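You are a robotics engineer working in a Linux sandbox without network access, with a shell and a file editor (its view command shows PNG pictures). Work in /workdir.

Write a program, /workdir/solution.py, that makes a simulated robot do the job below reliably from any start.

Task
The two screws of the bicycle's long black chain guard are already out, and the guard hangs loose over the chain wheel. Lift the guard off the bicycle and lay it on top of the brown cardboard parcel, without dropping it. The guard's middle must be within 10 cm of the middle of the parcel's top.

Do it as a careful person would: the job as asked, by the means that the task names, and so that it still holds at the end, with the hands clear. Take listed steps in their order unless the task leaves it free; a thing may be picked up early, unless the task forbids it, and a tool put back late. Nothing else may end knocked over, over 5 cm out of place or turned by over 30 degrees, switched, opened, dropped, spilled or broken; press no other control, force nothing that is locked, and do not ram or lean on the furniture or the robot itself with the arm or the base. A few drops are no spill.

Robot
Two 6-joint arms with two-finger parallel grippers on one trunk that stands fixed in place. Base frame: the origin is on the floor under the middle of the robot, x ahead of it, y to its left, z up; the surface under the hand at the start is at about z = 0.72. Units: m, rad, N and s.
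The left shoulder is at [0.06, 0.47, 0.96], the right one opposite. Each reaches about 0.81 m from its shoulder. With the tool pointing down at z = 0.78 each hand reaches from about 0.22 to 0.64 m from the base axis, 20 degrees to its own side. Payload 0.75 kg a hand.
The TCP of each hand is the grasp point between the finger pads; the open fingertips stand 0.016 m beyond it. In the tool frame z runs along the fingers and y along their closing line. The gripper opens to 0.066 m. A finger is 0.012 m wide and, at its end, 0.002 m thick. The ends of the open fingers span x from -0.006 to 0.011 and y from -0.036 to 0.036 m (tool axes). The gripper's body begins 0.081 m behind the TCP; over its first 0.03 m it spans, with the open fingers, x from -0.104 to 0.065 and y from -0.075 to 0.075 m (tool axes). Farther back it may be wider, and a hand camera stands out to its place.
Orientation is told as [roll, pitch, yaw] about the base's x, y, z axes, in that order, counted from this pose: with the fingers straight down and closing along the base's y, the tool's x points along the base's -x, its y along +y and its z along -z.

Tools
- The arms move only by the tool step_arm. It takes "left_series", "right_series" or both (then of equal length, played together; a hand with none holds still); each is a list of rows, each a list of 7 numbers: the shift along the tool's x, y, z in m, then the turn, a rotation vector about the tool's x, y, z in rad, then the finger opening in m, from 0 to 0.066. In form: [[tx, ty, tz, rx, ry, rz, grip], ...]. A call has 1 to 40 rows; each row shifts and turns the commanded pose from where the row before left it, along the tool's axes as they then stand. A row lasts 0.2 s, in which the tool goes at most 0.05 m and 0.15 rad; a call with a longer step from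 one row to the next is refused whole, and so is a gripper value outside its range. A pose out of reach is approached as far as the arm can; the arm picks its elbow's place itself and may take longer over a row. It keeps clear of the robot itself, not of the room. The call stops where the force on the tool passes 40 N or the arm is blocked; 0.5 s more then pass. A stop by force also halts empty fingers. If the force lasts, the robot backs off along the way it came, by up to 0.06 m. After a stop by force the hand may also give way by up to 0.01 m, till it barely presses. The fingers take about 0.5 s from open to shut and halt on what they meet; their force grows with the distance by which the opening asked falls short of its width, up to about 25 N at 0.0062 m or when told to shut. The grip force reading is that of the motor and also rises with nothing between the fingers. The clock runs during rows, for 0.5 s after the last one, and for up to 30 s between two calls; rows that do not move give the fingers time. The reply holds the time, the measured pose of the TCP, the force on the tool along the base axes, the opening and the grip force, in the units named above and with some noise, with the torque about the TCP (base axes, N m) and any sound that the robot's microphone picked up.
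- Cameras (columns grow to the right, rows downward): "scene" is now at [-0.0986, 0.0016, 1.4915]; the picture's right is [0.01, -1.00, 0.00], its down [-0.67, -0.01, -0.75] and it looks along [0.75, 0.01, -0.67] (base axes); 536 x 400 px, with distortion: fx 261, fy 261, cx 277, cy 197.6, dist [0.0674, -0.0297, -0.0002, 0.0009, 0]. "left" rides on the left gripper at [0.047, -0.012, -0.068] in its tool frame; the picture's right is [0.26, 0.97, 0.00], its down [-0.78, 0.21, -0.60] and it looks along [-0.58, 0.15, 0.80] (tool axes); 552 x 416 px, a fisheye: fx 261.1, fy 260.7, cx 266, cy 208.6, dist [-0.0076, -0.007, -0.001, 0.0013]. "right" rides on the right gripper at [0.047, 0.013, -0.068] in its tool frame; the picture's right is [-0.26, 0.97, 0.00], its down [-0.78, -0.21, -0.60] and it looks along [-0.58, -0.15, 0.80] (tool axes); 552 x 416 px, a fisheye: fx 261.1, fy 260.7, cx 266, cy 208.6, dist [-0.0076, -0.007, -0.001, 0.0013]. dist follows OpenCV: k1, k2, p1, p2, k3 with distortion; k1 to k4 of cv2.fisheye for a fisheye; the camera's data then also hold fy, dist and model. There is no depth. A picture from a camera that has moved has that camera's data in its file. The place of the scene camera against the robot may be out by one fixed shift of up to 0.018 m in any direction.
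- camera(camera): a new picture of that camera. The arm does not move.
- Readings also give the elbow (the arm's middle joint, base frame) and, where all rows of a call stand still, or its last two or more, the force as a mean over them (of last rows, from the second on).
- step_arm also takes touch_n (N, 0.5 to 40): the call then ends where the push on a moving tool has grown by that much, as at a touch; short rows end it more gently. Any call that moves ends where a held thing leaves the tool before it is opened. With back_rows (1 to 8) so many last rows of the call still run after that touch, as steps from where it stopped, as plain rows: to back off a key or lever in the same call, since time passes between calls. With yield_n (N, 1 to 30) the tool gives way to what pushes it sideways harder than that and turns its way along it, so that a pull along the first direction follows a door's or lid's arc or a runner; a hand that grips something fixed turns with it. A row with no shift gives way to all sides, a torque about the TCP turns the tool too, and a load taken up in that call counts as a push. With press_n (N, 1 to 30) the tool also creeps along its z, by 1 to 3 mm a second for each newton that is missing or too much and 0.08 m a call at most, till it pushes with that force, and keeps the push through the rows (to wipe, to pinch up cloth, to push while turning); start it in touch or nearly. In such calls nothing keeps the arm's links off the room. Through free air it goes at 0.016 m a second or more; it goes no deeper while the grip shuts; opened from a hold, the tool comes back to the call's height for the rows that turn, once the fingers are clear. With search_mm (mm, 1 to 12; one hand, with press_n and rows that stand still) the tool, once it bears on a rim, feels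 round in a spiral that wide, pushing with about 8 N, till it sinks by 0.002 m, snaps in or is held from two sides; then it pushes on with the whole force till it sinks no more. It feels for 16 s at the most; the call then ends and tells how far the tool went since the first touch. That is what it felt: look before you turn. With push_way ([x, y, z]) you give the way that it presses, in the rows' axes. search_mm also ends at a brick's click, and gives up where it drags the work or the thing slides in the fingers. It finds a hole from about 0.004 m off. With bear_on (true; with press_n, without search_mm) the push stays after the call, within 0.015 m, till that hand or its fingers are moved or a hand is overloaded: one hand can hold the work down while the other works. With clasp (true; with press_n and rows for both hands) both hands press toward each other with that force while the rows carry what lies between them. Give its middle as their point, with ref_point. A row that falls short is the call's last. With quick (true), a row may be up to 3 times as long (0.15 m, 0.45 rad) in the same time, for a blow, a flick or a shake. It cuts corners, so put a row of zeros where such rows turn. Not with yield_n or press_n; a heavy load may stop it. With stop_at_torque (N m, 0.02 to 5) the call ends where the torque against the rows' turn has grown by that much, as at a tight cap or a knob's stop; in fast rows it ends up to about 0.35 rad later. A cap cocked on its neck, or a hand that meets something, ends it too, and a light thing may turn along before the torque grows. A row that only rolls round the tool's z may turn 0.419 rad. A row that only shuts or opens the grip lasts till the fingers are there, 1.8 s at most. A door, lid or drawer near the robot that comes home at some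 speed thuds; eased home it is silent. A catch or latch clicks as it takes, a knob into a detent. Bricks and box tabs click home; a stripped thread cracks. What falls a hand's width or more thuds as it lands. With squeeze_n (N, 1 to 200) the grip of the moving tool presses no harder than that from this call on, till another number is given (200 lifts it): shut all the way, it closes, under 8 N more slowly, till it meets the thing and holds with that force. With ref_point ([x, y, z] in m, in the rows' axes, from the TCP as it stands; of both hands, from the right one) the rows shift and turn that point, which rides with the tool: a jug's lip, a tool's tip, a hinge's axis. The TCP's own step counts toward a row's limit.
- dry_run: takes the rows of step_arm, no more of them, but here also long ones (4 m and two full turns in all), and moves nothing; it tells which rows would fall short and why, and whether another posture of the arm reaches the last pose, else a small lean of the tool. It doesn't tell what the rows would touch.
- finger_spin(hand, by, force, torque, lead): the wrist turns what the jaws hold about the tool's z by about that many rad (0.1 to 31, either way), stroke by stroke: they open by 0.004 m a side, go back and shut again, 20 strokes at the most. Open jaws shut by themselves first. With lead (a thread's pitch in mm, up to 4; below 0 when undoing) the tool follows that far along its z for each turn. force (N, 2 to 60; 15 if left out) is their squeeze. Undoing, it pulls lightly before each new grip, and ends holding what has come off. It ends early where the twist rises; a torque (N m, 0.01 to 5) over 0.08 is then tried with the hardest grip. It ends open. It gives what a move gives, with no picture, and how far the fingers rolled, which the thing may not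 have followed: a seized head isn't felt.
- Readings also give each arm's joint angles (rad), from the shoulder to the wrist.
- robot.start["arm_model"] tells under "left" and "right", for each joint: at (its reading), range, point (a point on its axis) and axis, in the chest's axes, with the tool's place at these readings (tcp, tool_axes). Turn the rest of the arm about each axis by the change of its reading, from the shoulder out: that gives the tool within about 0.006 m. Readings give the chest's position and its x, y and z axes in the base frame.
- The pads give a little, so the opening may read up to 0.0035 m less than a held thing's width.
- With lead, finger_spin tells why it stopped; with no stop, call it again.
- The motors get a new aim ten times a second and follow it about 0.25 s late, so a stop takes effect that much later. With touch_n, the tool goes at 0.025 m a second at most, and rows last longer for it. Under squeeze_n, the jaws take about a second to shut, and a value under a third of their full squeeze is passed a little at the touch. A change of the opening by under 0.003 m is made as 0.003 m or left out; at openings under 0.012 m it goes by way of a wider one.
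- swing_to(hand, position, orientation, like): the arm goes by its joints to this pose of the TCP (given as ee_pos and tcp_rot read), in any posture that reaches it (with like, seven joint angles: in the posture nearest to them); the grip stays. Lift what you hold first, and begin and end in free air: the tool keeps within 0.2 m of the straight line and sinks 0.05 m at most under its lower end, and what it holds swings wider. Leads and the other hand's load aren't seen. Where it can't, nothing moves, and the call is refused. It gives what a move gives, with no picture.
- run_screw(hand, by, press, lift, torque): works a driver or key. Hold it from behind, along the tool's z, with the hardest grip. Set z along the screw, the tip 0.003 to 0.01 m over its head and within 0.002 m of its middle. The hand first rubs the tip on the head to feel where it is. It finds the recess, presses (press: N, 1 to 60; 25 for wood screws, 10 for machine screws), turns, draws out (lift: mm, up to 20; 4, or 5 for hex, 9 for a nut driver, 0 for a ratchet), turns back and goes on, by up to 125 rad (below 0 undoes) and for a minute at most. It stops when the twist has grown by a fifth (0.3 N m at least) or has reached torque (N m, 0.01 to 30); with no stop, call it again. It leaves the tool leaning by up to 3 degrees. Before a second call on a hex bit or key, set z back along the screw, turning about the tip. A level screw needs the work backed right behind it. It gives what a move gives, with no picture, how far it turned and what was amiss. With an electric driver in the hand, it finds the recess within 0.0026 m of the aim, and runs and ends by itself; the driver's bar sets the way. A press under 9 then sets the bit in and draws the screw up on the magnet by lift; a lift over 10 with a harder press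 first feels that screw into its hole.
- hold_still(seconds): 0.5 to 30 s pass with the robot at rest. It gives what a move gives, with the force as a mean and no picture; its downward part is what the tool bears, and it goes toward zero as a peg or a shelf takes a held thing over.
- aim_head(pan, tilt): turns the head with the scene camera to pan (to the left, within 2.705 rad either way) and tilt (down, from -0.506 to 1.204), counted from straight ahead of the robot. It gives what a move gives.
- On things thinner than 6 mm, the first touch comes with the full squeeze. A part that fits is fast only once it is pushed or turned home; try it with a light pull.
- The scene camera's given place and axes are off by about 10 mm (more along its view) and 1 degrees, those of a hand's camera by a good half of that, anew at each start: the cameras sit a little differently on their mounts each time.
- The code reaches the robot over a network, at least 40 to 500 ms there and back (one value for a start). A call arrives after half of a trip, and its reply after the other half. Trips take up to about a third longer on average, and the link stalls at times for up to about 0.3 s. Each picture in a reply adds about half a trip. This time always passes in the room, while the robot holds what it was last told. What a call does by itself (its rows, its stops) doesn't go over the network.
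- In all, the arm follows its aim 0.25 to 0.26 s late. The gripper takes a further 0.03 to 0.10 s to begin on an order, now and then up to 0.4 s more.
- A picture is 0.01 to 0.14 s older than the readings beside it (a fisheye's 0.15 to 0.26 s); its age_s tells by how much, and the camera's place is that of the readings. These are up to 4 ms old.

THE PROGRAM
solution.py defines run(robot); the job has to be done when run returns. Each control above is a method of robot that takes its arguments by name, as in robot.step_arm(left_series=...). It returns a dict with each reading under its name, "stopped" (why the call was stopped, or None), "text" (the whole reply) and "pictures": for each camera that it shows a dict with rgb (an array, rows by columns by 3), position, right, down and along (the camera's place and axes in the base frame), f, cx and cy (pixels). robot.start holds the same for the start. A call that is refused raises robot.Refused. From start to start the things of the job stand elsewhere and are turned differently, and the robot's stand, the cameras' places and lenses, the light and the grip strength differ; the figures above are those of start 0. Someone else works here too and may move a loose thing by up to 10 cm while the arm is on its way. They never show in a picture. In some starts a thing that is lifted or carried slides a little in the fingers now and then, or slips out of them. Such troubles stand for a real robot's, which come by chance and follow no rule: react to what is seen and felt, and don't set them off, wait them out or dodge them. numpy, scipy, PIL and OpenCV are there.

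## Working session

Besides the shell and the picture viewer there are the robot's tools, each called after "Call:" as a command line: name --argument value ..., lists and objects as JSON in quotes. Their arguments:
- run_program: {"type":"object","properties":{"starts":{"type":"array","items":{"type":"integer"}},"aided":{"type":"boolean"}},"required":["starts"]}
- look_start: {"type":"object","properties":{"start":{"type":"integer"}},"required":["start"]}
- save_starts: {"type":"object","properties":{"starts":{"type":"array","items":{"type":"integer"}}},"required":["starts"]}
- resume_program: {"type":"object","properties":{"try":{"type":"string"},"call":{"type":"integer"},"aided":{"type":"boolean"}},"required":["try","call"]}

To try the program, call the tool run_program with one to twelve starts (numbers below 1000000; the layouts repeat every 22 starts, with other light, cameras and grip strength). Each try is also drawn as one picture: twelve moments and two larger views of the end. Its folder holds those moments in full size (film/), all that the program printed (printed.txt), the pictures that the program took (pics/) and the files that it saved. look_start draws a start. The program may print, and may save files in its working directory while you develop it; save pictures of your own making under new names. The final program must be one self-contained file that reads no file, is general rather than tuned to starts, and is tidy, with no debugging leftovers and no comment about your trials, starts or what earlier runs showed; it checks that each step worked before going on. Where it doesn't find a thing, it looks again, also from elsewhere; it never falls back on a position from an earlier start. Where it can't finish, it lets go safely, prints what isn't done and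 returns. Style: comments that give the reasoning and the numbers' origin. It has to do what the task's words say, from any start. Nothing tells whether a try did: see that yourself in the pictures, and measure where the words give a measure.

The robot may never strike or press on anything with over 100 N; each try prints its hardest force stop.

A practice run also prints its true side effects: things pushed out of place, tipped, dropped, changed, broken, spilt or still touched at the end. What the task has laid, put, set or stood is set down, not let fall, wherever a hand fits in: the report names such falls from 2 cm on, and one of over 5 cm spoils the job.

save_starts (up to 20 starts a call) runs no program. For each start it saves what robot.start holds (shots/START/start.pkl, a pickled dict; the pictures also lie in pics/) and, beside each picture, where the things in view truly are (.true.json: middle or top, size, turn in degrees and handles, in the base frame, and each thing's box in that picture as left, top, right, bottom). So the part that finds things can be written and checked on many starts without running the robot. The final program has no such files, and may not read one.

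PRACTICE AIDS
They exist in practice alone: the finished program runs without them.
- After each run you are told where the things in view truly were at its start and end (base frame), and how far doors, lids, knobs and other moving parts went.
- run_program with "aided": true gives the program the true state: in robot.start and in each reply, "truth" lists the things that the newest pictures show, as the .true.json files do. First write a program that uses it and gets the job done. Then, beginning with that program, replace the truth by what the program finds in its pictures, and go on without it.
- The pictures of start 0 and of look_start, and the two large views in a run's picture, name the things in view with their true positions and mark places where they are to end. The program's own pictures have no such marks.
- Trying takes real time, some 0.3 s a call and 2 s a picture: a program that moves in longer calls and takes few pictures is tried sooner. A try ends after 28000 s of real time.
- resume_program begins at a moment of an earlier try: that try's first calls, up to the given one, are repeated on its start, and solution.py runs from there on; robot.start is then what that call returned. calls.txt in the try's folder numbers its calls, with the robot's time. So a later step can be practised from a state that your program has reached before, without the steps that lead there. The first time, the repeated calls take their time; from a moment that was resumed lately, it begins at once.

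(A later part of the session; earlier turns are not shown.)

Call:
run_program --starts '[1213,1214,1215,1216,1261,1218,1219,1220,1221,1222,1237,1240]'

```text
start 1213: the program ran to its end; ended at 172 s after 78 calls; force stops 1, the hardest at 40 N; side effects: none; picture: runs/146_start1213/film.png
truly, at the start (base frame, m): chain guard middle [0.705, 0.223, 1.022], turned -92.0 degrees; parcel middle [0.534, -0.097, 0.795], turned 102.0 degrees; stand catch middle [0.68, 0.631, 1.092], turned to -0.0 degrees (shut 0.0, open 90.0); rear guard bracket middle [0.699, 0.337, 1.11], turned to 0.0 degrees (shut 0.0, open 0.0); front wheel middle [0.722, -0.521, 1.063], turned to -0.6 degrees (shut 0.0, open 360.0); rear sprocket middle [0.715, 0.597, 1.112], turned to -2.3 degrees (shut 0.0, open 360.0); right pedal middle [0.612, 0.232, 0.942], turned to 0.0 degrees (shut 0.0, open 360.0)
truly, at the end (base frame, m): chain guard middle [0.555, -0.089, 0.885], turned 131.0 degrees; parcel middle [0.534, -0.097, 0.795], turned 102.0 degrees; stand catch middle [0.68, 0.631, 1.092], turned to -0.0 degrees (shut 0.0, open 90.0); rear guard bracket middle [0.699, 0.337, 1.11], turned to -0.0 degrees (shut 0.0, open 0.0); front wheel middle [0.721, -0.521, 1.062], turned to -0.6 degrees (shut 0.0, open 360.0); rear sprocket middle [0.715, 0.597, 1.112], turned to -4.2 degrees (shut 0.0, open 360.0)
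truly, parts that move: stand catch turns from 0 (shut) to 90 (open) degrees: -0 at the start, -0 to -0 on the way, -0 at the end; rear guard bracket turns from 0 (shut) to 0 (open) degrees: 0 at the start, 0 to 0 on the way, -0 at the end; front wheel turns from 0 (shut) to 360 (open) degrees: -0.6 at the start, -0.6 to -0.6 on the way, -0.6 at the end; rear sprocket turns from 0 (shut) to 360 (open) degrees: -2.3 at the start, -4.2 to -2.3 on the way, -4.2 at the end; right pedal turns from 0 (shut) to 360 (open) degrees: 0 at the start, 0 to 0 on the way, 0 at the end; rear brake stirrup slides from 0 (shut) to 4 (open) mm: -0 at the start, -0 to -0 on the way, -0 at the end; rear wheel turns from 0 (shut) to 360 (open) degrees: 0 at the start, 0 to 0 on the way, 0 at the end; pedal crank turns from 0 (shut) to 360 (open) degrees: -1 at the start, -1.8 to -1 on the way, -1.8 at the end
The guard lies on the parcel.

start 1214: the program ran to its end; ended at 199 s after 89 calls; force stops 3, the hardest at 40 N; side effects: none; picture: runs/146_start1214/film.png
truly, at the start (base frame, m): chain guard middle [0.605, 0.123, 1.022], turned -92.0 degrees; parcel middle [0.456, -0.118, 0.795], turned 30.0 degrees; stand catch middle [0.58, 0.531, 1.092], turned to -0.0 degrees (shut 0.0, open 90.0); rear sprocket middle [0.615, 0.497, 1.112], turned to -2.3 degrees (shut 0.0, open 360.0); rear wheel middle [0.662, 0.497, 1.112], turned to 0.0 degrees (shut 0.0, open 360.0); front wheel middle [0.622, -0.621, 1.063], turned to -0.6 degrees (shut 0.0, open 360.0); rear guard bracket middle [0.599, 0.237, 1.11], turned to 0.0 degrees (shut 0.0, open 0.0); front brake stirrup middle [0.639, -0.448, 1.407], slid to -0.0 (shut 0.0, open 0.004)
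truly, at the end (base frame, m): chain guard middle [0.491, -0.104, 0.885], turned 150.0 degrees; parcel middle [0.456, -0.118, 0.795], turned 30.0 degrees; stand catch middle [0.58, 0.531, 1.092], turned to -0.0 degrees (shut 0.0, open 90.0); rear sprocket middle [0.615, 0.497, 1.112], turned to -4.3 degrees (shut 0.0, open 360.0); rear wheel middle [0.662, 0.497, 1.112], turned to 0.0 degrees (shut 0.0, open 360.0); front wheel middle [0.622, -0.621, 1.062], turned to -0.6 degrees (shut 0.0, open 360.0); rear guard bracket middle [0.599, 0.237, 1.11], turned to -0.0 degrees (shut 0.0, open 0.0); front brake stirrup middle [0.638, -0.448, 1.406], slid to -0.0 (shut 0.0, open 0.004)
truly, parts that move: stand catch turns from 0 (shut) to 90 (open) degrees: -0 at the start, -0 to -0 on the way, -0 at the end; rear sprocket turns from 0 (shut) to 360 (open) degrees: -2.3 at the start, -4.3 to -2.3 on the way, -4.3 at the end; rear wheel turns from 0 (shut) to 360 (open) degrees: 0 at the start, 0 to 0 on the way, 0 at the end; front wheel turns from 0 (shut) to 360 (open) degrees: -0.6 at the start, -0.6 to -0.6 on the way, -0.6 at the end; rear guard bracket turns from 0 (shut) to 0 (open) degrees: 0 at the start, 0 to 0 on the way, -0 at the end; front brake stirrup slides from 0 (shut) to 4 (open) mm: -0 at the start, -0 to -0 on the way, -0 at the end; right pedal turns from 0 (shut) to 360 (open) degrees: 0 at the start, 0 to 0 on the way, 0 at the end; bicycle stand turns from 0 (shut) to 72 (open) degrees: -0 at the start, -0 to -0 on the way, -0 at the end
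The guard lies on the parcel.

start 1215: the program ran to its end; ended at 130 s after 58 calls; force stops 5, the hardest at 40 N; side effects: none; picture: runs/146_start1215/film.png
truly, at the start (base frame, m): chain guard middle [0.657, -0.129, 1.022], turned -137.0 degrees; parcel middle [0.402, -0.173, 0.795], turned -128.0 degrees; long brake rod middle [0.462, -0.371, 1.269], slid to -0.0 (shut -0.001, open 0.005); front brake stirrup middle [0.276, -0.556, 1.407], slid to -0.0 (shut 0.0, open 0.004); front wheel middle [0.142, -0.667, 1.063], turned to -0.6 degrees (shut 0.0, open 360.0); upper bell crank middle [0.364, -0.47, 1.423], turned to -0.0 degrees (shut -3.0, open 15.0); left pedal middle [0.618, -0.459, 1.174], turned to 0.0 degrees (shut 0.0, open 360.0); pedal crank middle [0.598, -0.249, 1.058], turned to -1.0 degrees (shut 0.0, open 360.0); handlebar middle [0.37, -0.516, 1.536], turned to -41.6 degrees (shut -62.0, open 62.0); upper brake rod middle [0.383, -0.467, 1.595], slid to -0.0 (shut -0.001, open 0.005)
truly, at the end (base frame, m): chain guard middle [0.434, -0.159, 0.885], turned -98.0 degrees; parcel middle [0.403, -0.173, 0.795], turned -129.0 degrees; long brake rod middle [0.462, -0.37, 1.269], slid to -0.0 (shut -0.001, open 0.005); front guard bracket middle [0.5, -0.288, 1.087], turned to 0.0 degrees (shut 0.0, open 0.0); lower bell crank middle [0.545, -0.285, 1.101], turned to -0.0 degrees (shut -1.0, open 5.0); front brake stirrup middle [0.276, -0.556, 1.406], slid to -0.0 (shut 0.0, open 0.004); front wheel middle [0.142, -0.666, 1.062], turned to -0.6 degrees (shut 0.0, open 360.0); pedal crank middle [0.598, -0.249, 1.058], turned to -17.5 degrees (shut 0.0, open 360.0); left pedal middle [0.645, -0.431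, 1.208], turned to 0.0 degrees (shut 0.0, open 360.0); handlebar middle [0.369, -0.516, 1.536], turned to -41.8 degrees (shut -62.0, open 62.0)
truly, parts that move: long brake rod slides from -1 (shut) to 5 (open) mm: -0 at the start, -0 to -0 on the way, -0 at the end; front brake stirrup slides from 0 (shut) to 4 (open) mm: -0 at the start, -0 to -0 on the way, -0 at the end; front wheel turns from 0 (shut) to 360 (open) degrees: -0.6 at the start, -0.6 to -0.6 on the way, -0.6 at the end; upper bell crank turns from -3 (shut) to 15 (open) degrees: -0 at the start, -0 to -0 on the way, -0 at the end; left pedal turns from 0 (shut) to 360 (open) degrees: 0 at the start, 0 to 0 on the way, 0 at the end; pedal crank turns from 0 (shut) to 360 (open) degrees: -1 at the start, -17.5 to -1 on the way, -17.5 at the end; handlebar turns from -62 (shut) to 62 (open) degrees: -41.6 at the start, -41.8 to -41.6 on the way, -41.8 at the end; upper brake rod slides from -1 (shut) to 5 (open) mm: -0 at the start, -0 to -0 on the way, -0 at the end
The guard lies on the parcel.

start 1216: the program ran to its end; ended at 108 s after 54 calls; force stops 0; side effects: none; picture: runs/146_start1216/film.png
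truly, at the start (base frame, m): chain guard middle [0.655, 0.273, 1.022], turned -92.0 degrees; parcel middle [0.466, -0.122, 0.795], turned -155.0 degrees; rear guard bracket middle [0.649, 0.387, 1.11], turned to 0.0 degrees (shut 0.0, open 0.0); front wheel middle [0.672, -0.471, 1.063], turned to -0.6 degrees (shut 0.0, open 360.0); right pedal middle [0.562, 0.282, 0.942], turned to 0.0 degrees (shut 0.0, open 360.0); stand catch middle [0.63, 0.681, 1.092], turned to -0.0 degrees (shut 0.0, open 90.0); rear sprocket middle [0.665, 0.647, 1.112], turned to -2.3 degrees (shut 0.0, open 360.0); flat screwdriver middle [0.456, -0.524, 0.731], turned -30.0 degrees; rear wheel middle [0.712, 0.647, 1.112], turned to 0.0 degrees (shut 0.0, open 360.0)
truly, at the end (base frame, m): chain guard middle [0.472, -0.116, 0.885], turned -136.0 degrees; parcel middle [0.466, -0.122, 0.795], turned -155.0 degrees; rear guard bracket middle [0.65, 0.388, 1.11], turned to -0.0 degrees (shut 0.0, open 0.0); front wheel middle [0.672, -0.471, 1.063], turned to -0.6 degrees (shut 0.0, open 360.0); right pedal middle [0.562, 0.28, 0.94], turned to 0.0 degrees (shut 0.0, open 360.0); flat screwdriver middle [0.456, -0.524, 0.731], turned -30.0 degrees
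truly, parts that move: rear guard bracket turns from 0 (shut) to 0 (open) degrees: 0 at the start, 0 to 0 on the way, -0 at the end; front wheel turns from 0 (shut) to 360 (open) degrees: -0.6 at the start, -0.6 to -0.6 on the way, -0.6 at the end; right pedal turns from 0 (shut) to 360 (open) degrees: 0 at the start, 0 to 0 on the way, 0 at the end; stand catch turns from 0 (shut) to 90 (open) degrees: -0 at the start, -0 to -0 on the way, -0 at the end; rear sprocket turns from 0 (shut) to 360 (open) degrees: -2.3 at the start, -2.3 to -2.3 on the way, -2.3 at the end; rear wheel turns from 0 (shut) to 360 (open) degrees: 0 at the start, 0 to 0 on the way, 0 at the end; rear brake stirrup slides from 0 (shut) to 4 (open) mm: -0 at the start, -0 to -0 on the way, -0 at the end; pedal crank turns from 0 (shut) to 360 (open) degrees: -1 at the start, -1.9 to -1 on the way, -1.9 at the end
The guard lies on the parcel.

start 1261: the program ran to its end; ended at 208 s after 82 calls; force stops 1, the hardest at 40 N; side effects: none; picture: runs/146_start1261/film.png
truly, at the start (base frame, m): chain guard middle [0.624, 0.162, 1.022], turned -47.0 degrees; parcel middle [0.685, -0.166, 0.795], turned -137.0 degrees; bicycle stand middle [0.411, 0.453, 0.887], turned to -0.0 degrees (shut 0.0, open 72.0); brown rag middle [0.467, 0.345, 0.735], its own corners [[0.486, 0.395, 0.721], [0.418, 0.438, 0.72], [0.439, 0.34, 0.721], [0.545, 0.351, 0.722]], 25% lying open; short screw middle [0.585, 0.376, 0.724], turned -15.0 degrees; stand catch middle [0.317, 0.432, 1.092], turned to -0.0 degrees (shut 0.0, open 90.0); pliers handle middle [0.637, 0.335, 0.729], turned to -0.0 degrees (shut -13.0, open 22.0); combination pliers middle [0.651, 0.36, 0.728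], turned -45.0 degrees; rear sprocket middle [0.366, 0.433, 1.112], turned to -2.3 degrees (shut 0.0, open 360.0); rear wheel middle [0.399, 0.466, 1.112], turned to 0.0 degrees (shut 0.0, open 360.0); right pedal middle [0.552, 0.102, 0.942], turned to 0.0 degrees (shut 0.0, open 360.0)
truly, at the end (base frame, m): chain guard middle [0.653, -0.156, 0.885], turned 148.0 degrees; parcel middle [0.685, -0.166, 0.795], turned -137.0 degrees; rear wheel middle [0.399, 0.466, 1.112], turned to 0.0 degrees (shut 0.0, open 360.0); rear guard bracket middle [0.539, 0.238, 1.11], turned to -0.0 degrees (shut 0.0, open 0.0); bicycle stand middle [0.411, 0.453, 0.887], turned to -0.0 degrees (shut 0.0, open 72.0); rear brake stirrup middle [0.649, 0.213, 1.053], slid to -0.0 (shut 0.0, open 0.004)
truly, parts that move: bicycle stand turns from 0 (shut) to 72 (open) degrees: -0 at the start, -0 to -0 on the way, -0 at the end; stand catch turns from 0 (shut) to 90 (open) degrees: -0 at the start, -0 to -0 on the way, -0 at the end; pliers handle turns from -13 (shut) to 22 (open) degrees: -0 at the start, -0 to -0 on the way, -0 at the end; rear sprocket turns from 0 (shut) to 360 (open) degrees: -2.3 at the start, -42.5 to -2.3 on the way, -42.5 at the end; rear wheel turns from 0 (shut) to 360 (open) degrees: 0 at the start, 0 to 0 on the way, 0 at the end; right pedal turns from 0 (shut) to 360 (open) degrees: 0 at the start, 0 to 0 on the way, 0 at the end; rear guard bracket turns from 0 (shut) to 0 (open) degrees: 0 at the start, 0 to 0 on the way, -0 at the end; rear brake stirrup slides from 0 (shut) to 4 (open) mm: -0 at the start, -0 to -0 on the way, -0 at the end
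The guard lies on the parcel.

start 1218: the program ran to its end; ended at 104 s after 44 calls; force stops 0; side effects: none; picture: runs/146_start1218/film.png
truly, at the start (base frame, m): chain guard middle [0.452, -0.411, 0.905], turned -146.0 degrees; parcel middle [0.578, -0.226, 0.795], turned -111.0 degrees; front guard bracket middle [0.395, -0.534, 1.087], turned to -0.0 degrees (shut 0.0, open 0.0); long brake rod middle [0.357, -0.616, 1.269], slid to -0.0 (shut -0.001, open 0.005); pedal crank middle [0.493, -0.494, 1.058], turned to -54.6 degrees (shut 0.0, open 360.0); right pedal middle [0.387, -0.407, 0.88], turned to 56.1 degrees (shut 0.0, open 360.0); rear brake stirrup middle [0.603, -0.399, 1.053], slid to -0.0 (shut 0.0, open 0.004); left pedal middle [0.617, -0.599, 1.236], turned to 0.4 degrees (shut 0.0, open 360.0); upper bell crank middle [0.259, -0.715, 1.423], turned to -0.0 degrees (shut -3.0, open 15.0); rear guard bracket middle [0.628, -0.289, 1.11], turned to -0.0 degrees (shut 0.0, open 0.0); front brake stirrup middle [0.171, -0.8, 1.406], slid to -0.0 (shut 0.0, open 0.004); bicycle middle [0.663, -0.343, 1.34], turned -135.0 degrees
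truly, at the end (base frame, m): chain guard middle [0.592, -0.183, 0.885], turned -131.0 degrees; parcel middle [0.578, -0.226, 0.795], turned -111.0 degrees; front guard bracket middle [0.395, -0.534, 1.087], turned to -0.0 degrees (shut 0.0, open 0.0); long brake rod middle [0.357, -0.616, 1.269], slid to -0.0 (shut -0.001, open 0.005); pedal crank middle [0.493, -0.494, 1.058], turned to -54.5 degrees (shut 0.0, open 360.0); right pedal middle [0.387, -0.407, 0.881], turned to 56.3 degrees (shut 0.0, open 360.0); rear brake stirrup middle [0.603, -0.399, 1.053], slid to -0.0 (shut 0.0, open 0.004); left pedal middle [0.618, -0.6, 1.236], turned to 0.4 degrees (shut 0.0, open 360.0); rear guard bracket middle [0.629, -0.289, 1.11], turned to -0.0 degrees (shut 0.0, open 0.0); bicycle middle [0.663, -0.343, 1.34], turned -135.0 degrees
truly, parts that move: front guard bracket turns from 0 (shut) to 0 (open) degrees: -0 at the start, -0 to -0 on the way, -0 at the end; long brake rod slides from -1 (shut) to 5 (open) mm: -0 at the start, -0 to -0 on the way, -0 at the end; pedal crank turns from 0 (shut) to 360 (open) degrees: -54.6 at the start, -54.6 to -54.5 on the way, -54.5 at the end; right pedal turns from 0 (shut) to 360 (open) degrees: 56.1 at the start, 56.1 to 56.3 on the way, 56.3 at the end; rear brake stirrup slides from 0 (shut) to 4 (open) mm: -0 at the start, -0 to -0 on the way, -0 at the end; left pedal turns from 0 (shut) to 360 (open) degrees: 0.4 at the start, 0.4 to 0.4 on the way, 0.4 at the end; upper bell crank turns from -3 (shut) to 15 (open) degrees: -0 at the start, -0 to -0 on the way, -0 at the end; rear guard bracket turns from 0 (shut) to 0 (open) degrees: -0 at the start, -0 to -0 on the way, -0 at the end
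The guard lies on the parcel.

start 1219: the program ran to its end; ended at 194 s after 82 calls; force stops 0; side effects: none; picture: runs/146_start1219/film.png
truly, at the start (base frame, m): chain guard middle [0.705, 0.223, 1.022], turned -92.0 degrees; parcel middle [0.556, -0.077, 0.795], turned -148.0 degrees; stand catch middle [0.68, 0.631, 1.092], turned to -0.0 degrees (shut 0.0, open 90.0); rear guard bracket middle [0.699, 0.337, 1.11], turned to 0.0 degrees (shut 0.0, open 0.0); front wheel middle [0.722, -0.521, 1.063], turned to -0.6 degrees (shut 0.0, open 360.0); rear sprocket middle [0.715, 0.597, 1.112], turned to -2.3 degrees (shut 0.0, open 360.0); right pedal middle [0.612, 0.232, 0.942], turned to 0.0 degrees (shut 0.0, open 360.0)
truly, at the end (base frame, m): chain guard middle [0.575, -0.073, 0.885], turned 164.0 degrees; parcel middle [0.556, -0.077, 0.795], turned -148.0 degrees; stand catch middle [0.68, 0.631, 1.092], turned to -0.0 degrees (shut 0.0, open 90.0); rear guard bracket middle [0.699, 0.337, 1.11], turned to -0.0 degrees (shut 0.0, open 0.0); front wheel middle [0.721, -0.521, 1.062], turned to -0.6 degrees (shut 0.0, open 360.0); rear sprocket middle [0.715, 0.597, 1.112], turned to -4.9 degrees (shut 0.0, open 360.0)
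truly, parts that move: stand catch turns from 0 (shut) to 90 (open) degrees: -0 at the start, -0 to -0 on the way, -0 at the end; rear guard bracket turns from 0 (shut) to 0 (open) degrees: 0 at the start, 0 to 0 on the way, -0 at the end; front wheel turns from 0 (shut) to 360 (open) degrees: -0.6 at the start, -0.6 to -0.6 on the way, -0.6 at the end; rear sprocket turns from 0 (shut) to 360 (open) degrees: -2.3 at the start, -5.1 to -2.3 on the way, -4.9 at the end; right pedal turns from 0 (shut) to 360 (open) degrees: 0 at the start, 0 to 0 on the way, 0 at the end; rear brake stirrup slides from 0 (shut) to 4 (open) mm: -0 at the start, -0 to -0 on the way, -0 at the end; rear wheel turns from 0 (shut) to 360 (open) degrees: 0 at the start, 0 to 0 on the way, 0 at the end; pedal crank turns from 0 (shut) to 360 (open) degrees: -1 at the start, -2.1 to -1 on the way, -2 at the end
The guard lies on the parcel.

start 1220: the program ran to its end; ended at 113 s after 50 calls; force stops 0; side effects: none; picture: runs/146_start1220/film.png
truly, at the start (base frame, m): chain guard middle [0.605, 0.323, 1.022], turned -92.0 degrees; parcel middle [0.463, -0.063, 0.795], turned -39.0 degrees; rear guard bracket middle [0.599, 0.437, 1.11], turned to 0.0 degrees (shut 0.0, open 0.0); right pedal middle [0.512, 0.332, 0.942], turned to 0.0 degrees (shut 0.0, open 360.0); front wheel middle [0.622, -0.421, 1.063], turned to -0.6 degrees (shut 0.0, open 360.0); rear sprocket middle [0.615, 0.697, 1.112], turned to -2.3 degrees (shut 0.0, open 360.0); rear brake stirrup middle [0.659, 0.342, 1.053], slid to -0.0 (shut 0.0, open 0.004); rear wheel middle [0.662, 0.697, 1.112], turned to 0.0 degrees (shut 0.0, open 360.0); flat screwdriver middle [0.406,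 -0.474, 0.731], turned -30.0 degrees
truly, at the end (base frame, m): chain guard middle [0.483, -0.069, 0.885], turned -149.0 degrees; parcel middle [0.463, -0.063, 0.795], turned -39.0 degrees; rear guard bracket middle [0.6, 0.438, 1.11], turned to -0.0 degrees (shut 0.0, open 0.0); front wheel middle [0.623, -0.421, 1.063], turned to -0.6 degrees (shut 0.0, open 360.0); right pedal middle [0.513, 0.33, 0.941], turned to 0.0 degrees (shut 0.0, open 360.0); spray bottle trigger middle [0.48, -0.733, 0.945], turned to -0.0 degrees (shut 0.0, open 20.0); rear brake stirrup middle [0.66, 0.342, 1.053], slid to -0.0 (shut 0.0, open 0.004); flat screwdriver middle [0.406, -0.474, 0.731], turned -30.0 degrees; rear wheel middle [0.662, 0.697, 1.112], turned to 0.0 degrees (shut 0.0, open 360.0)
truly, parts that move: rear guard bracket turns from 0 (shut) to 0 (open) degrees: 0 at the start, 0 to 0 on the way, -0 at the end; right pedal turns from 0 (shut) to 360 (open) degrees: 0 at the start, 0 to 0 on the way, 0 at the end; front wheel turns from 0 (shut) to 360 (open) degrees: -0.6 at the start, -0.6 to -0.6 on the way, -0.6 at the end; rear sprocket turns from 0 (shut) to 360 (open) degrees: -2.3 at the start, -4.1 to -2.3 on the way, -4.1 at the end; rear brake stirrup slides from 0 (shut) to 4 (open) mm: -0 at the start, -0 to -0 on the way, -0 at the end; rear wheel turns from 0 (shut) to 360 (open) degrees: 0 at the start, 0 to 0 on the way, 0 at the end; pedal crank turns from 0 (shut) to 360 (open) degrees: -1 at the start, -1.7 to -1 on the way, -1.7 at the end; stand catch turns from 0 (shut) to 90 (open) degrees: -0 at the start, -0 to -0 on the way, -0 at the end
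The guard lies on the parcel.

start 1221: the program ran to its end; ended at 137 s after 55 calls; force stops 0; side effects: none; picture: runs/146_start1221/film.png
truly, at the start (base frame, m): chain guard middle [0.555, 0.173, 1.022], turned -92.0 degrees; parcel middle [0.457, -0.117, 0.795], turned 155.0 degrees; stand catch middle [0.53, 0.581, 1.092], turned to -0.0 degrees (shut 0.0, open 90.0); rear sprocket middle [0.565, 0.547, 1.112], turned to -2.3 degrees (shut 0.0, open 360.0); front wheel middle [0.572, -0.571, 1.063], turned to -0.6 degrees (shut 0.0, open 360.0); rear guard bracket middle [0.549, 0.287, 1.11], turned to 0.0 degrees (shut 0.0, open 0.0); rear wheel middle [0.612, 0.547, 1.112], turned to 0.0 degrees (shut 0.0, open 360.0); right pedal middle [0.462, 0.182, 0.942], turned to 0.0 degrees (shut 0.0, open 360.0); bicycle stand middle [0.611, 0.53, 0.887], turned to -0.0 degrees (shut 0.0, open 72.0); rear brake stirrup middle [0.609, 0.192, 1.053], slid to -0.0 (shut 0.0, open 0.004); upper bell crank middle [0.59, -0.275, 1.423], turned to -0.0 degrees (shut -3.0, open 15.0); flat screwdriver middle [0.356, -0.624, 0.731], turned -30.0 degrees
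truly, at the end (base frame, m): chain guard middle [0.43, -0.145, 0.885], turned -159.0 degrees; parcel middle [0.457, -0.117, 0.795], turned 155.0 degrees; front wheel middle [0.572, -0.571, 1.063], turned to -0.6 degrees (shut 0.0, open 360.0); rear guard bracket middle [0.55, 0.288, 1.11], turned to -0.0 degrees (shut 0.0, open 0.0); rear wheel middle [0.612, 0.547, 1.112], turned to 0.0 degrees (shut 0.0, open 360.0); right pedal middle [0.462, 0.18, 0.94], turned to 0.0 degrees (shut 0.0, open 360.0); bicycle stand middle [0.611, 0.53, 0.887], turned to -0.0 degrees (shut 0.0, open 72.0); rear brake stirrup middle [0.61, 0.192, 1.053], slid to -0.0 (shut 0.0, open 0.004); flat screwdriver middle [0.356, -0.624, 0.731], turned -30.0 degrees
truly, parts that move: stand catch turns from 0 (shut) to 90 (open) degrees: -0 at the start, -0 to -0 on the way, -0 at the end; rear sprocket turns from 0 (shut) to 360 (open) degrees: -2.3 at the start, -4.4 to -2.3 on the way, -4.4 at the end; front wheel turns from 0 (shut) to 360 (open) degrees: -0.6 at the start, -0.6 to -0.6 on the way, -0.6 at the end; rear guard bracket turns from 0 (shut) to 0 (open) degrees: 0 at the start, 0 to 0 on the way, -0 at the end; rear wheel turns from 0 (shut) to 360 (open) degrees: 0 at the start, 0 to 0 on the way, 0 at the end; right pedal turns from 0 (shut) to 360 (open) degrees: 0 at the start, 0 to 0 on the way, 0 at the end; bicycle stand turns from 0 (shut) to 72 (open) degrees: -0 at the start, -0 to -0 on the way, -0 at the end; rear brake stirrup slides from 0 (shut) to 4 (open) mm: -0 at the start, -0 to -0 on the way, -0 at the end
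The guard lies on the parcel.

start 1222: the program ran to its end; ended at 171 s after 76 calls; force stops 0; side effects: none; picture: runs/146_start1222/film.png
truly, at the start (base frame, m): chain guard middle [0.555, 0.073, 1.022], turned -92.0 degrees; parcel middle [0.434, -0.14, 0.795], turned 61.0 degrees; stand catch middle [0.53, 0.481, 1.092], turned to -0.0 degrees (shut 0.0, open 90.0); rear sprocket middle [0.565, 0.447, 1.112], turned to -2.3 degrees (shut 0.0, open 360.0); rear wheel middle [0.612, 0.447, 1.112], turned to 0.0 degrees (shut 0.0, open 360.0); front wheel middle [0.572, -0.671, 1.063], turned to -0.6 degrees (shut 0.0, open 360.0); rear guard bracket middle [0.549, 0.187, 1.11], turned to 0.0 degrees (shut 0.0, open 0.0); long brake rod middle [0.589, -0.235, 1.269], slid to -0.0 (shut -0.001, open 0.005); upper bell crank middle [0.59, -0.375, 1.423], turned to -0.0 degrees (shut -3.0, open 15.0); bicycle stand middle [0.611, 0.43, 0.887], turned to -0.0 degrees (shut 0.0, open 72.0)
truly, at the end (base frame, m): chain guard middle [0.379, -0.148, 0.885], turned -105.0 degrees; parcel middle [0.435, -0.14, 0.795], turned 61.0 degrees; rear sprocket middle [0.565, 0.447, 1.113], turned to -10.9 degrees (shut 0.0, open 360.0); rear wheel middle [0.612, 0.447, 1.112], turned to 0.0 degrees (shut 0.0, open 360.0); front wheel middle [0.572, -0.671, 1.063], turned to -0.6 degrees (shut 0.0, open 360.0); rear guard bracket middle [0.55, 0.187, 1.11], turned to -0.0 degrees (shut 0.0, open 0.0); long brake rod middle [0.59, -0.235, 1.269], slid to -0.0 (shut -0.001, open 0.005); front guard bracket middle [0.558, -0.15, 1.087], turned to 0.0 degrees (shut 0.0, open 0.0); bicycle stand middle [0.611, 0.43, 0.887], turned to -0.0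 degrees (shut 0.0, open 72.0)
truly, parts that move: stand catch turns from 0 (shut) to 90 (open) degrees: -0 at the start, -0 to -0 on the way, -0 at the end; rear sprocket turns from 0 (shut) to 360 (open) degrees: -2.3 at the start, -10.9 to -2.3 on the way, -10.9 at the end; rear wheel turns from 0 (shut) to 360 (open) degrees: 0 at the start, 0 to 0 on the way, 0 at the end; front wheel turns from 0 (shut) to 360 (open) degrees: -0.6 at the start, -0.6 to -0.6 on the way, -0.6 at the end; rear guard bracket turns from 0 (shut) to 0 (open) degrees: 0 at the start, 0 to 0 on the way, -0 at the end; long brake rod slides from -1 (shut) to 5 (open) mm: -0 at the start, -0 to -0 on the way, -0 at the end; upper bell crank turns from -3 (shut) to 15 (open) degrees: -0 at the start, -0 to -0 on the way, -0 at the end; bicycle stand turns from 0 (shut) to 72 (open) degrees: -0 at the start, -0 to -0 on the way, -0 at the end
The guard lies on the parcel.

start 1237: the program ran to its end; ended at 147 s after 58 calls; force stops 5, the hardest at 40 N; side effects: none; picture: runs/146_start1237/film.png
truly, at the start (base frame, m): chain guard middle [0.657, -0.129, 1.022], turned -137.0 degrees; parcel middle [0.402, -0.173, 0.795], turned -128.0 degrees; long brake rod middle [0.462, -0.371, 1.269], slid to -0.0 (shut -0.001, open 0.005); front wheel middle [0.142, -0.667, 1.063], turned to -0.6 degrees (shut 0.0, open 360.0); upper bell crank middle [0.364, -0.47, 1.423], turned to -0.0 degrees (shut -3.0, open 15.0); left pedal middle [0.618, -0.459, 1.174], turned to 0.0 degrees (shut 0.0, open 360.0); pedal crank middle [0.598, -0.249, 1.058], turned to -1.0 degrees (shut 0.0, open 360.0); handlebar middle [0.37, -0.516, 1.536], turned to -41.6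 degrees (shut -62.0, open 62.0)
truly, at the end (base frame, m): chain guard middle [0.433, -0.158, 0.885], turned -98.0 degrees; parcel middle [0.403, -0.173, 0.795], turned -129.0 degrees; long brake rod middle [0.462, -0.37, 1.269], slid to -0.0 (shut -0.001, open 0.005); front guard bracket middle [0.5, -0.288, 1.087], turned to 0.0 degrees (shut 0.0, open 0.0); lower bell crank middle [0.545, -0.285, 1.101], turned to -0.0 degrees (shut -1.0, open 5.0); front brake stirrup middle [0.276, -0.556, 1.406], slid to -0.0 (shut 0.0, open 0.004); front wheel middle [0.142, -0.666, 1.062], turned to -0.6 degrees (shut 0.0, open 360.0); pedal crank middle [0.598, -0.249, 1.058], turned to -17.4 degrees (shut 0.0, open 360.0); left pedal middle [0.644, -0.432, 1.208], turned to 0.0 degrees (shut 0.0, open 360.0); handlebar middle [0.369, -0.516, 1.536], turned to -41.8 degrees (shut -62.0, open 62.0)
truly, parts that move: long brake rod slides from -1 (shut) to 5 (open) mm: -0 at the start, -0 to -0 on the way, -0 at the end; front wheel turns from 0 (shut) to 360 (open) degrees: -0.6 at the start, -0.6 to -0.6 on the way, -0.6 at the end; upper bell crank turns from -3 (shut) to 15 (open) degrees: -0 at the start, -0 to -0 on the way, -0 at the end; left pedal turns from 0 (shut) to 360 (open) degrees: 0 at the start, 0 to 0 on the way, 0 at the end; pedal crank turns from 0 (shut) to 360 (open) degrees: -1 at the start, -17.4 to -1 on the way, -17.4 at the end; handlebar turns from -62 (shut) to 62 (open) degrees: -41.6 at the start, -41.8 to -41.6 on the way, -41.8 at the end; right pedal turns from 0 (shut) to 360 (open) degrees: 0 at the start, 0 to 0 on the way, 0 at the end; rear brake stirrup slides from 0 (shut) to 4 (open) mm: -0 at the start, -0 to -0 on the way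, -0 at the end
The guard lies on the parcel.

start 1240: the program ran to its end; ended at 120 s after 43 calls; force stops 0; side effects: none; picture: runs/146_start1240/film.png
truly, at the start (base frame, m): chain guard middle [0.452, -0.411, 0.905], turned -146.0 degrees; parcel middle [0.578, -0.226, 0.795], turned -111.0 degrees; front guard bracket middle [0.395, -0.534, 1.087], turned to -0.0 degrees (shut 0.0, open 0.0); long brake rod middle [0.357, -0.616, 1.269], slid to -0.0 (shut -0.001, open 0.005); pedal crank middle [0.493, -0.494, 1.058], turned to -54.6 degrees (shut 0.0, open 360.0); right pedal middle [0.387, -0.407, 0.88], turned to 56.1 degrees (shut 0.0, open 360.0); rear brake stirrup middle [0.603, -0.399, 1.053], slid to -0.0 (shut 0.0, open 0.004); left pedal middle [0.617, -0.599, 1.236], turned to 0.4 degrees (shut 0.0, open 360.0); rear guard bracket middle [0.628, -0.289, 1.11], turned to -0.0 degrees (shut 0.0, open 0.0); bicycle middle [0.663, -0.343, 1.34], turned -135.0 degrees
truly, at the end (base frame, m): chain guard middle [0.559, -0.214, 0.885], turned -72.0 degrees; parcel middle [0.578, -0.226, 0.795], turned -111.0 degrees; front guard bracket middle [0.395, -0.534, 1.087], turned to -0.0 degrees (shut 0.0, open 0.0); long brake rod middle [0.357, -0.616, 1.269], slid to -0.0 (shut -0.001, open 0.005); pedal crank middle [0.493, -0.494, 1.058], turned to -55.0 degrees (shut 0.0, open 360.0); right pedal middle [0.386, -0.408, 0.881], turned to 56.5 degrees (shut 0.0, open 360.0); rear brake stirrup middle [0.603, -0.399, 1.053], slid to -0.0 (shut 0.0, open 0.004); left pedal middle [0.619, -0.598, 1.235], turned to 0.4 degrees (shut 0.0, open 360.0); rear guard bracket middle [0.629, -0.289, 1.11], turned to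 -0.0 degrees (shut 0.0, open 0.0); bicycle middle [0.663, -0.343, 1.34], turned -135.0 degrees
truly, parts that move: front guard bracket turns from 0 (shut) to 0 (open) degrees: -0 at the start, -0 to -0 on the way, -0 at the end; long brake rod slides from -1 (shut) to 5 (open) mm: -0 at the start, -0 to -0 on the way, -0 at the end; pedal crank turns from 0 (shut) to 360 (open) degrees: -54.6 at the start, -55 to -54.6 on the way, -55 at the end; right pedal turns from 0 (shut) to 360 (open) degrees: 56.1 at the start, 56.1 to 56.5 on the way, 56.5 at the end; rear brake stirrup slides from 0 (shut) to 4 (open) mm: -0 at the start, -0 to -0 on the way, -0 at the end; left pedal turns from 0 (shut) to 360 (open) degrees: 0.4 at the start, 0.4 to 0.4 on the way, 0.4 at the end; rear guard bracket turns from 0 (shut) to 0 (open) degrees: -0 at the start, -0 to -0 on the way, -0 at the end; pliers handle turns from -13 (shut) to 22 (open) degrees: -0 at the start, -0 to -0 on the way, -0 at the end
The guard lies on the parcel.
```

```bash
cd /workdir && python3 - <<'EOF'
import numpy as np
D={1179:(549,-74,526,-80),1180:(373,-84,414,-124),1181:(465,58,485,47),1182:(395,55,385,50),1183:(578,-237,558,-226),1184:(486,-275,495,-238),1185:(492,-230,477,-249),1186:(559,-46,552,-71),1187:(362,28,385,36),1188:(439,-58,441,-56),1189:(392,-284,374,-302),1190:(476,-65,486,-33),
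1213:(555,-89,534,-97),1214:(491,-104,456,-118),1215:(434,-159,403,-173),1216:(472,-116,466,-122),1261:(653,-156,685,-166),1218:(592,-183,578,-226),1219:(575,-73,556,-77),1220:(483,-69,463,-63),1221:(430,-145,457,-117),1222:(379,-148,435,-140),1237:(433,-158,403,-173),1240:(559,-214,578,-226)}
d={k:round(float(np.linalg.norm([v[0]-v[2],v[1]-v[3],15]))) for k,v in D.items()};print(d,min(d.values()),max(d.values()),len({k%22 for k in D}))
EOF
cmp solution.py final_v3.py && cmp solution.py runs/146_start1240/solution.py && echo same; grep -n -i "start [0-9]\|trial\|debug\|open(\|pickle\|truth" solution.py
```

```text
{1179: 28, 1180: 59, 1181: 27, 1182: 19, 1183: 27, 1184: 41, 1185: 28, 1186: 30, 1187: 29, 1188: 15, 1189: 30, 1190: 37, 1213: 27, 1214: 41, 1215: 37, 1216: 17, 1261: 37, 1218: 48, 1219: 25, 1220: 26, 1221: 42, 1222: 59, 1237: 37, 1240: 27} 15 59 22
same
```

View /workdir/runs/146_start1222/film.png

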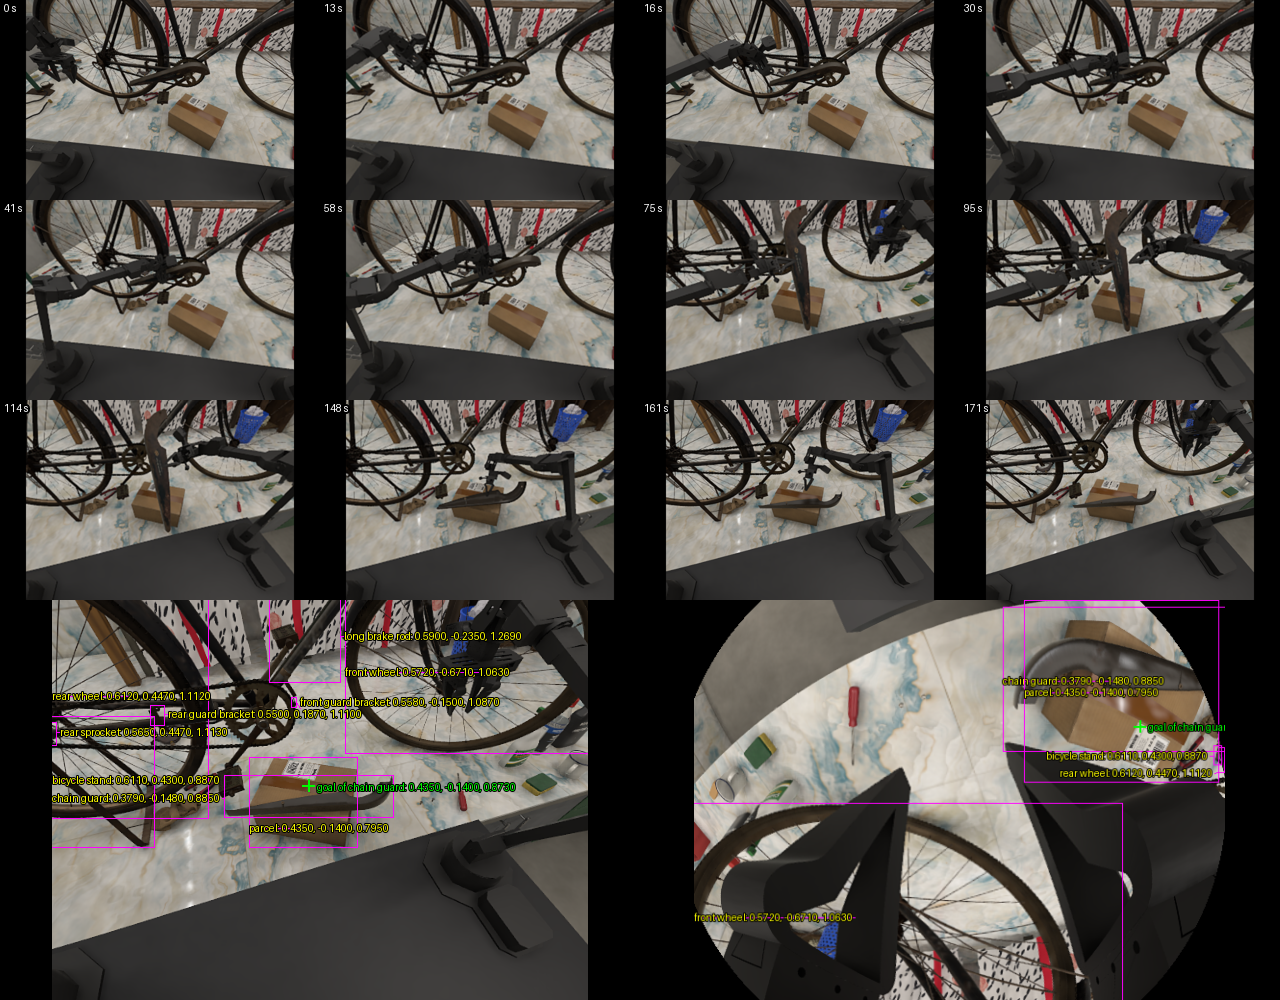

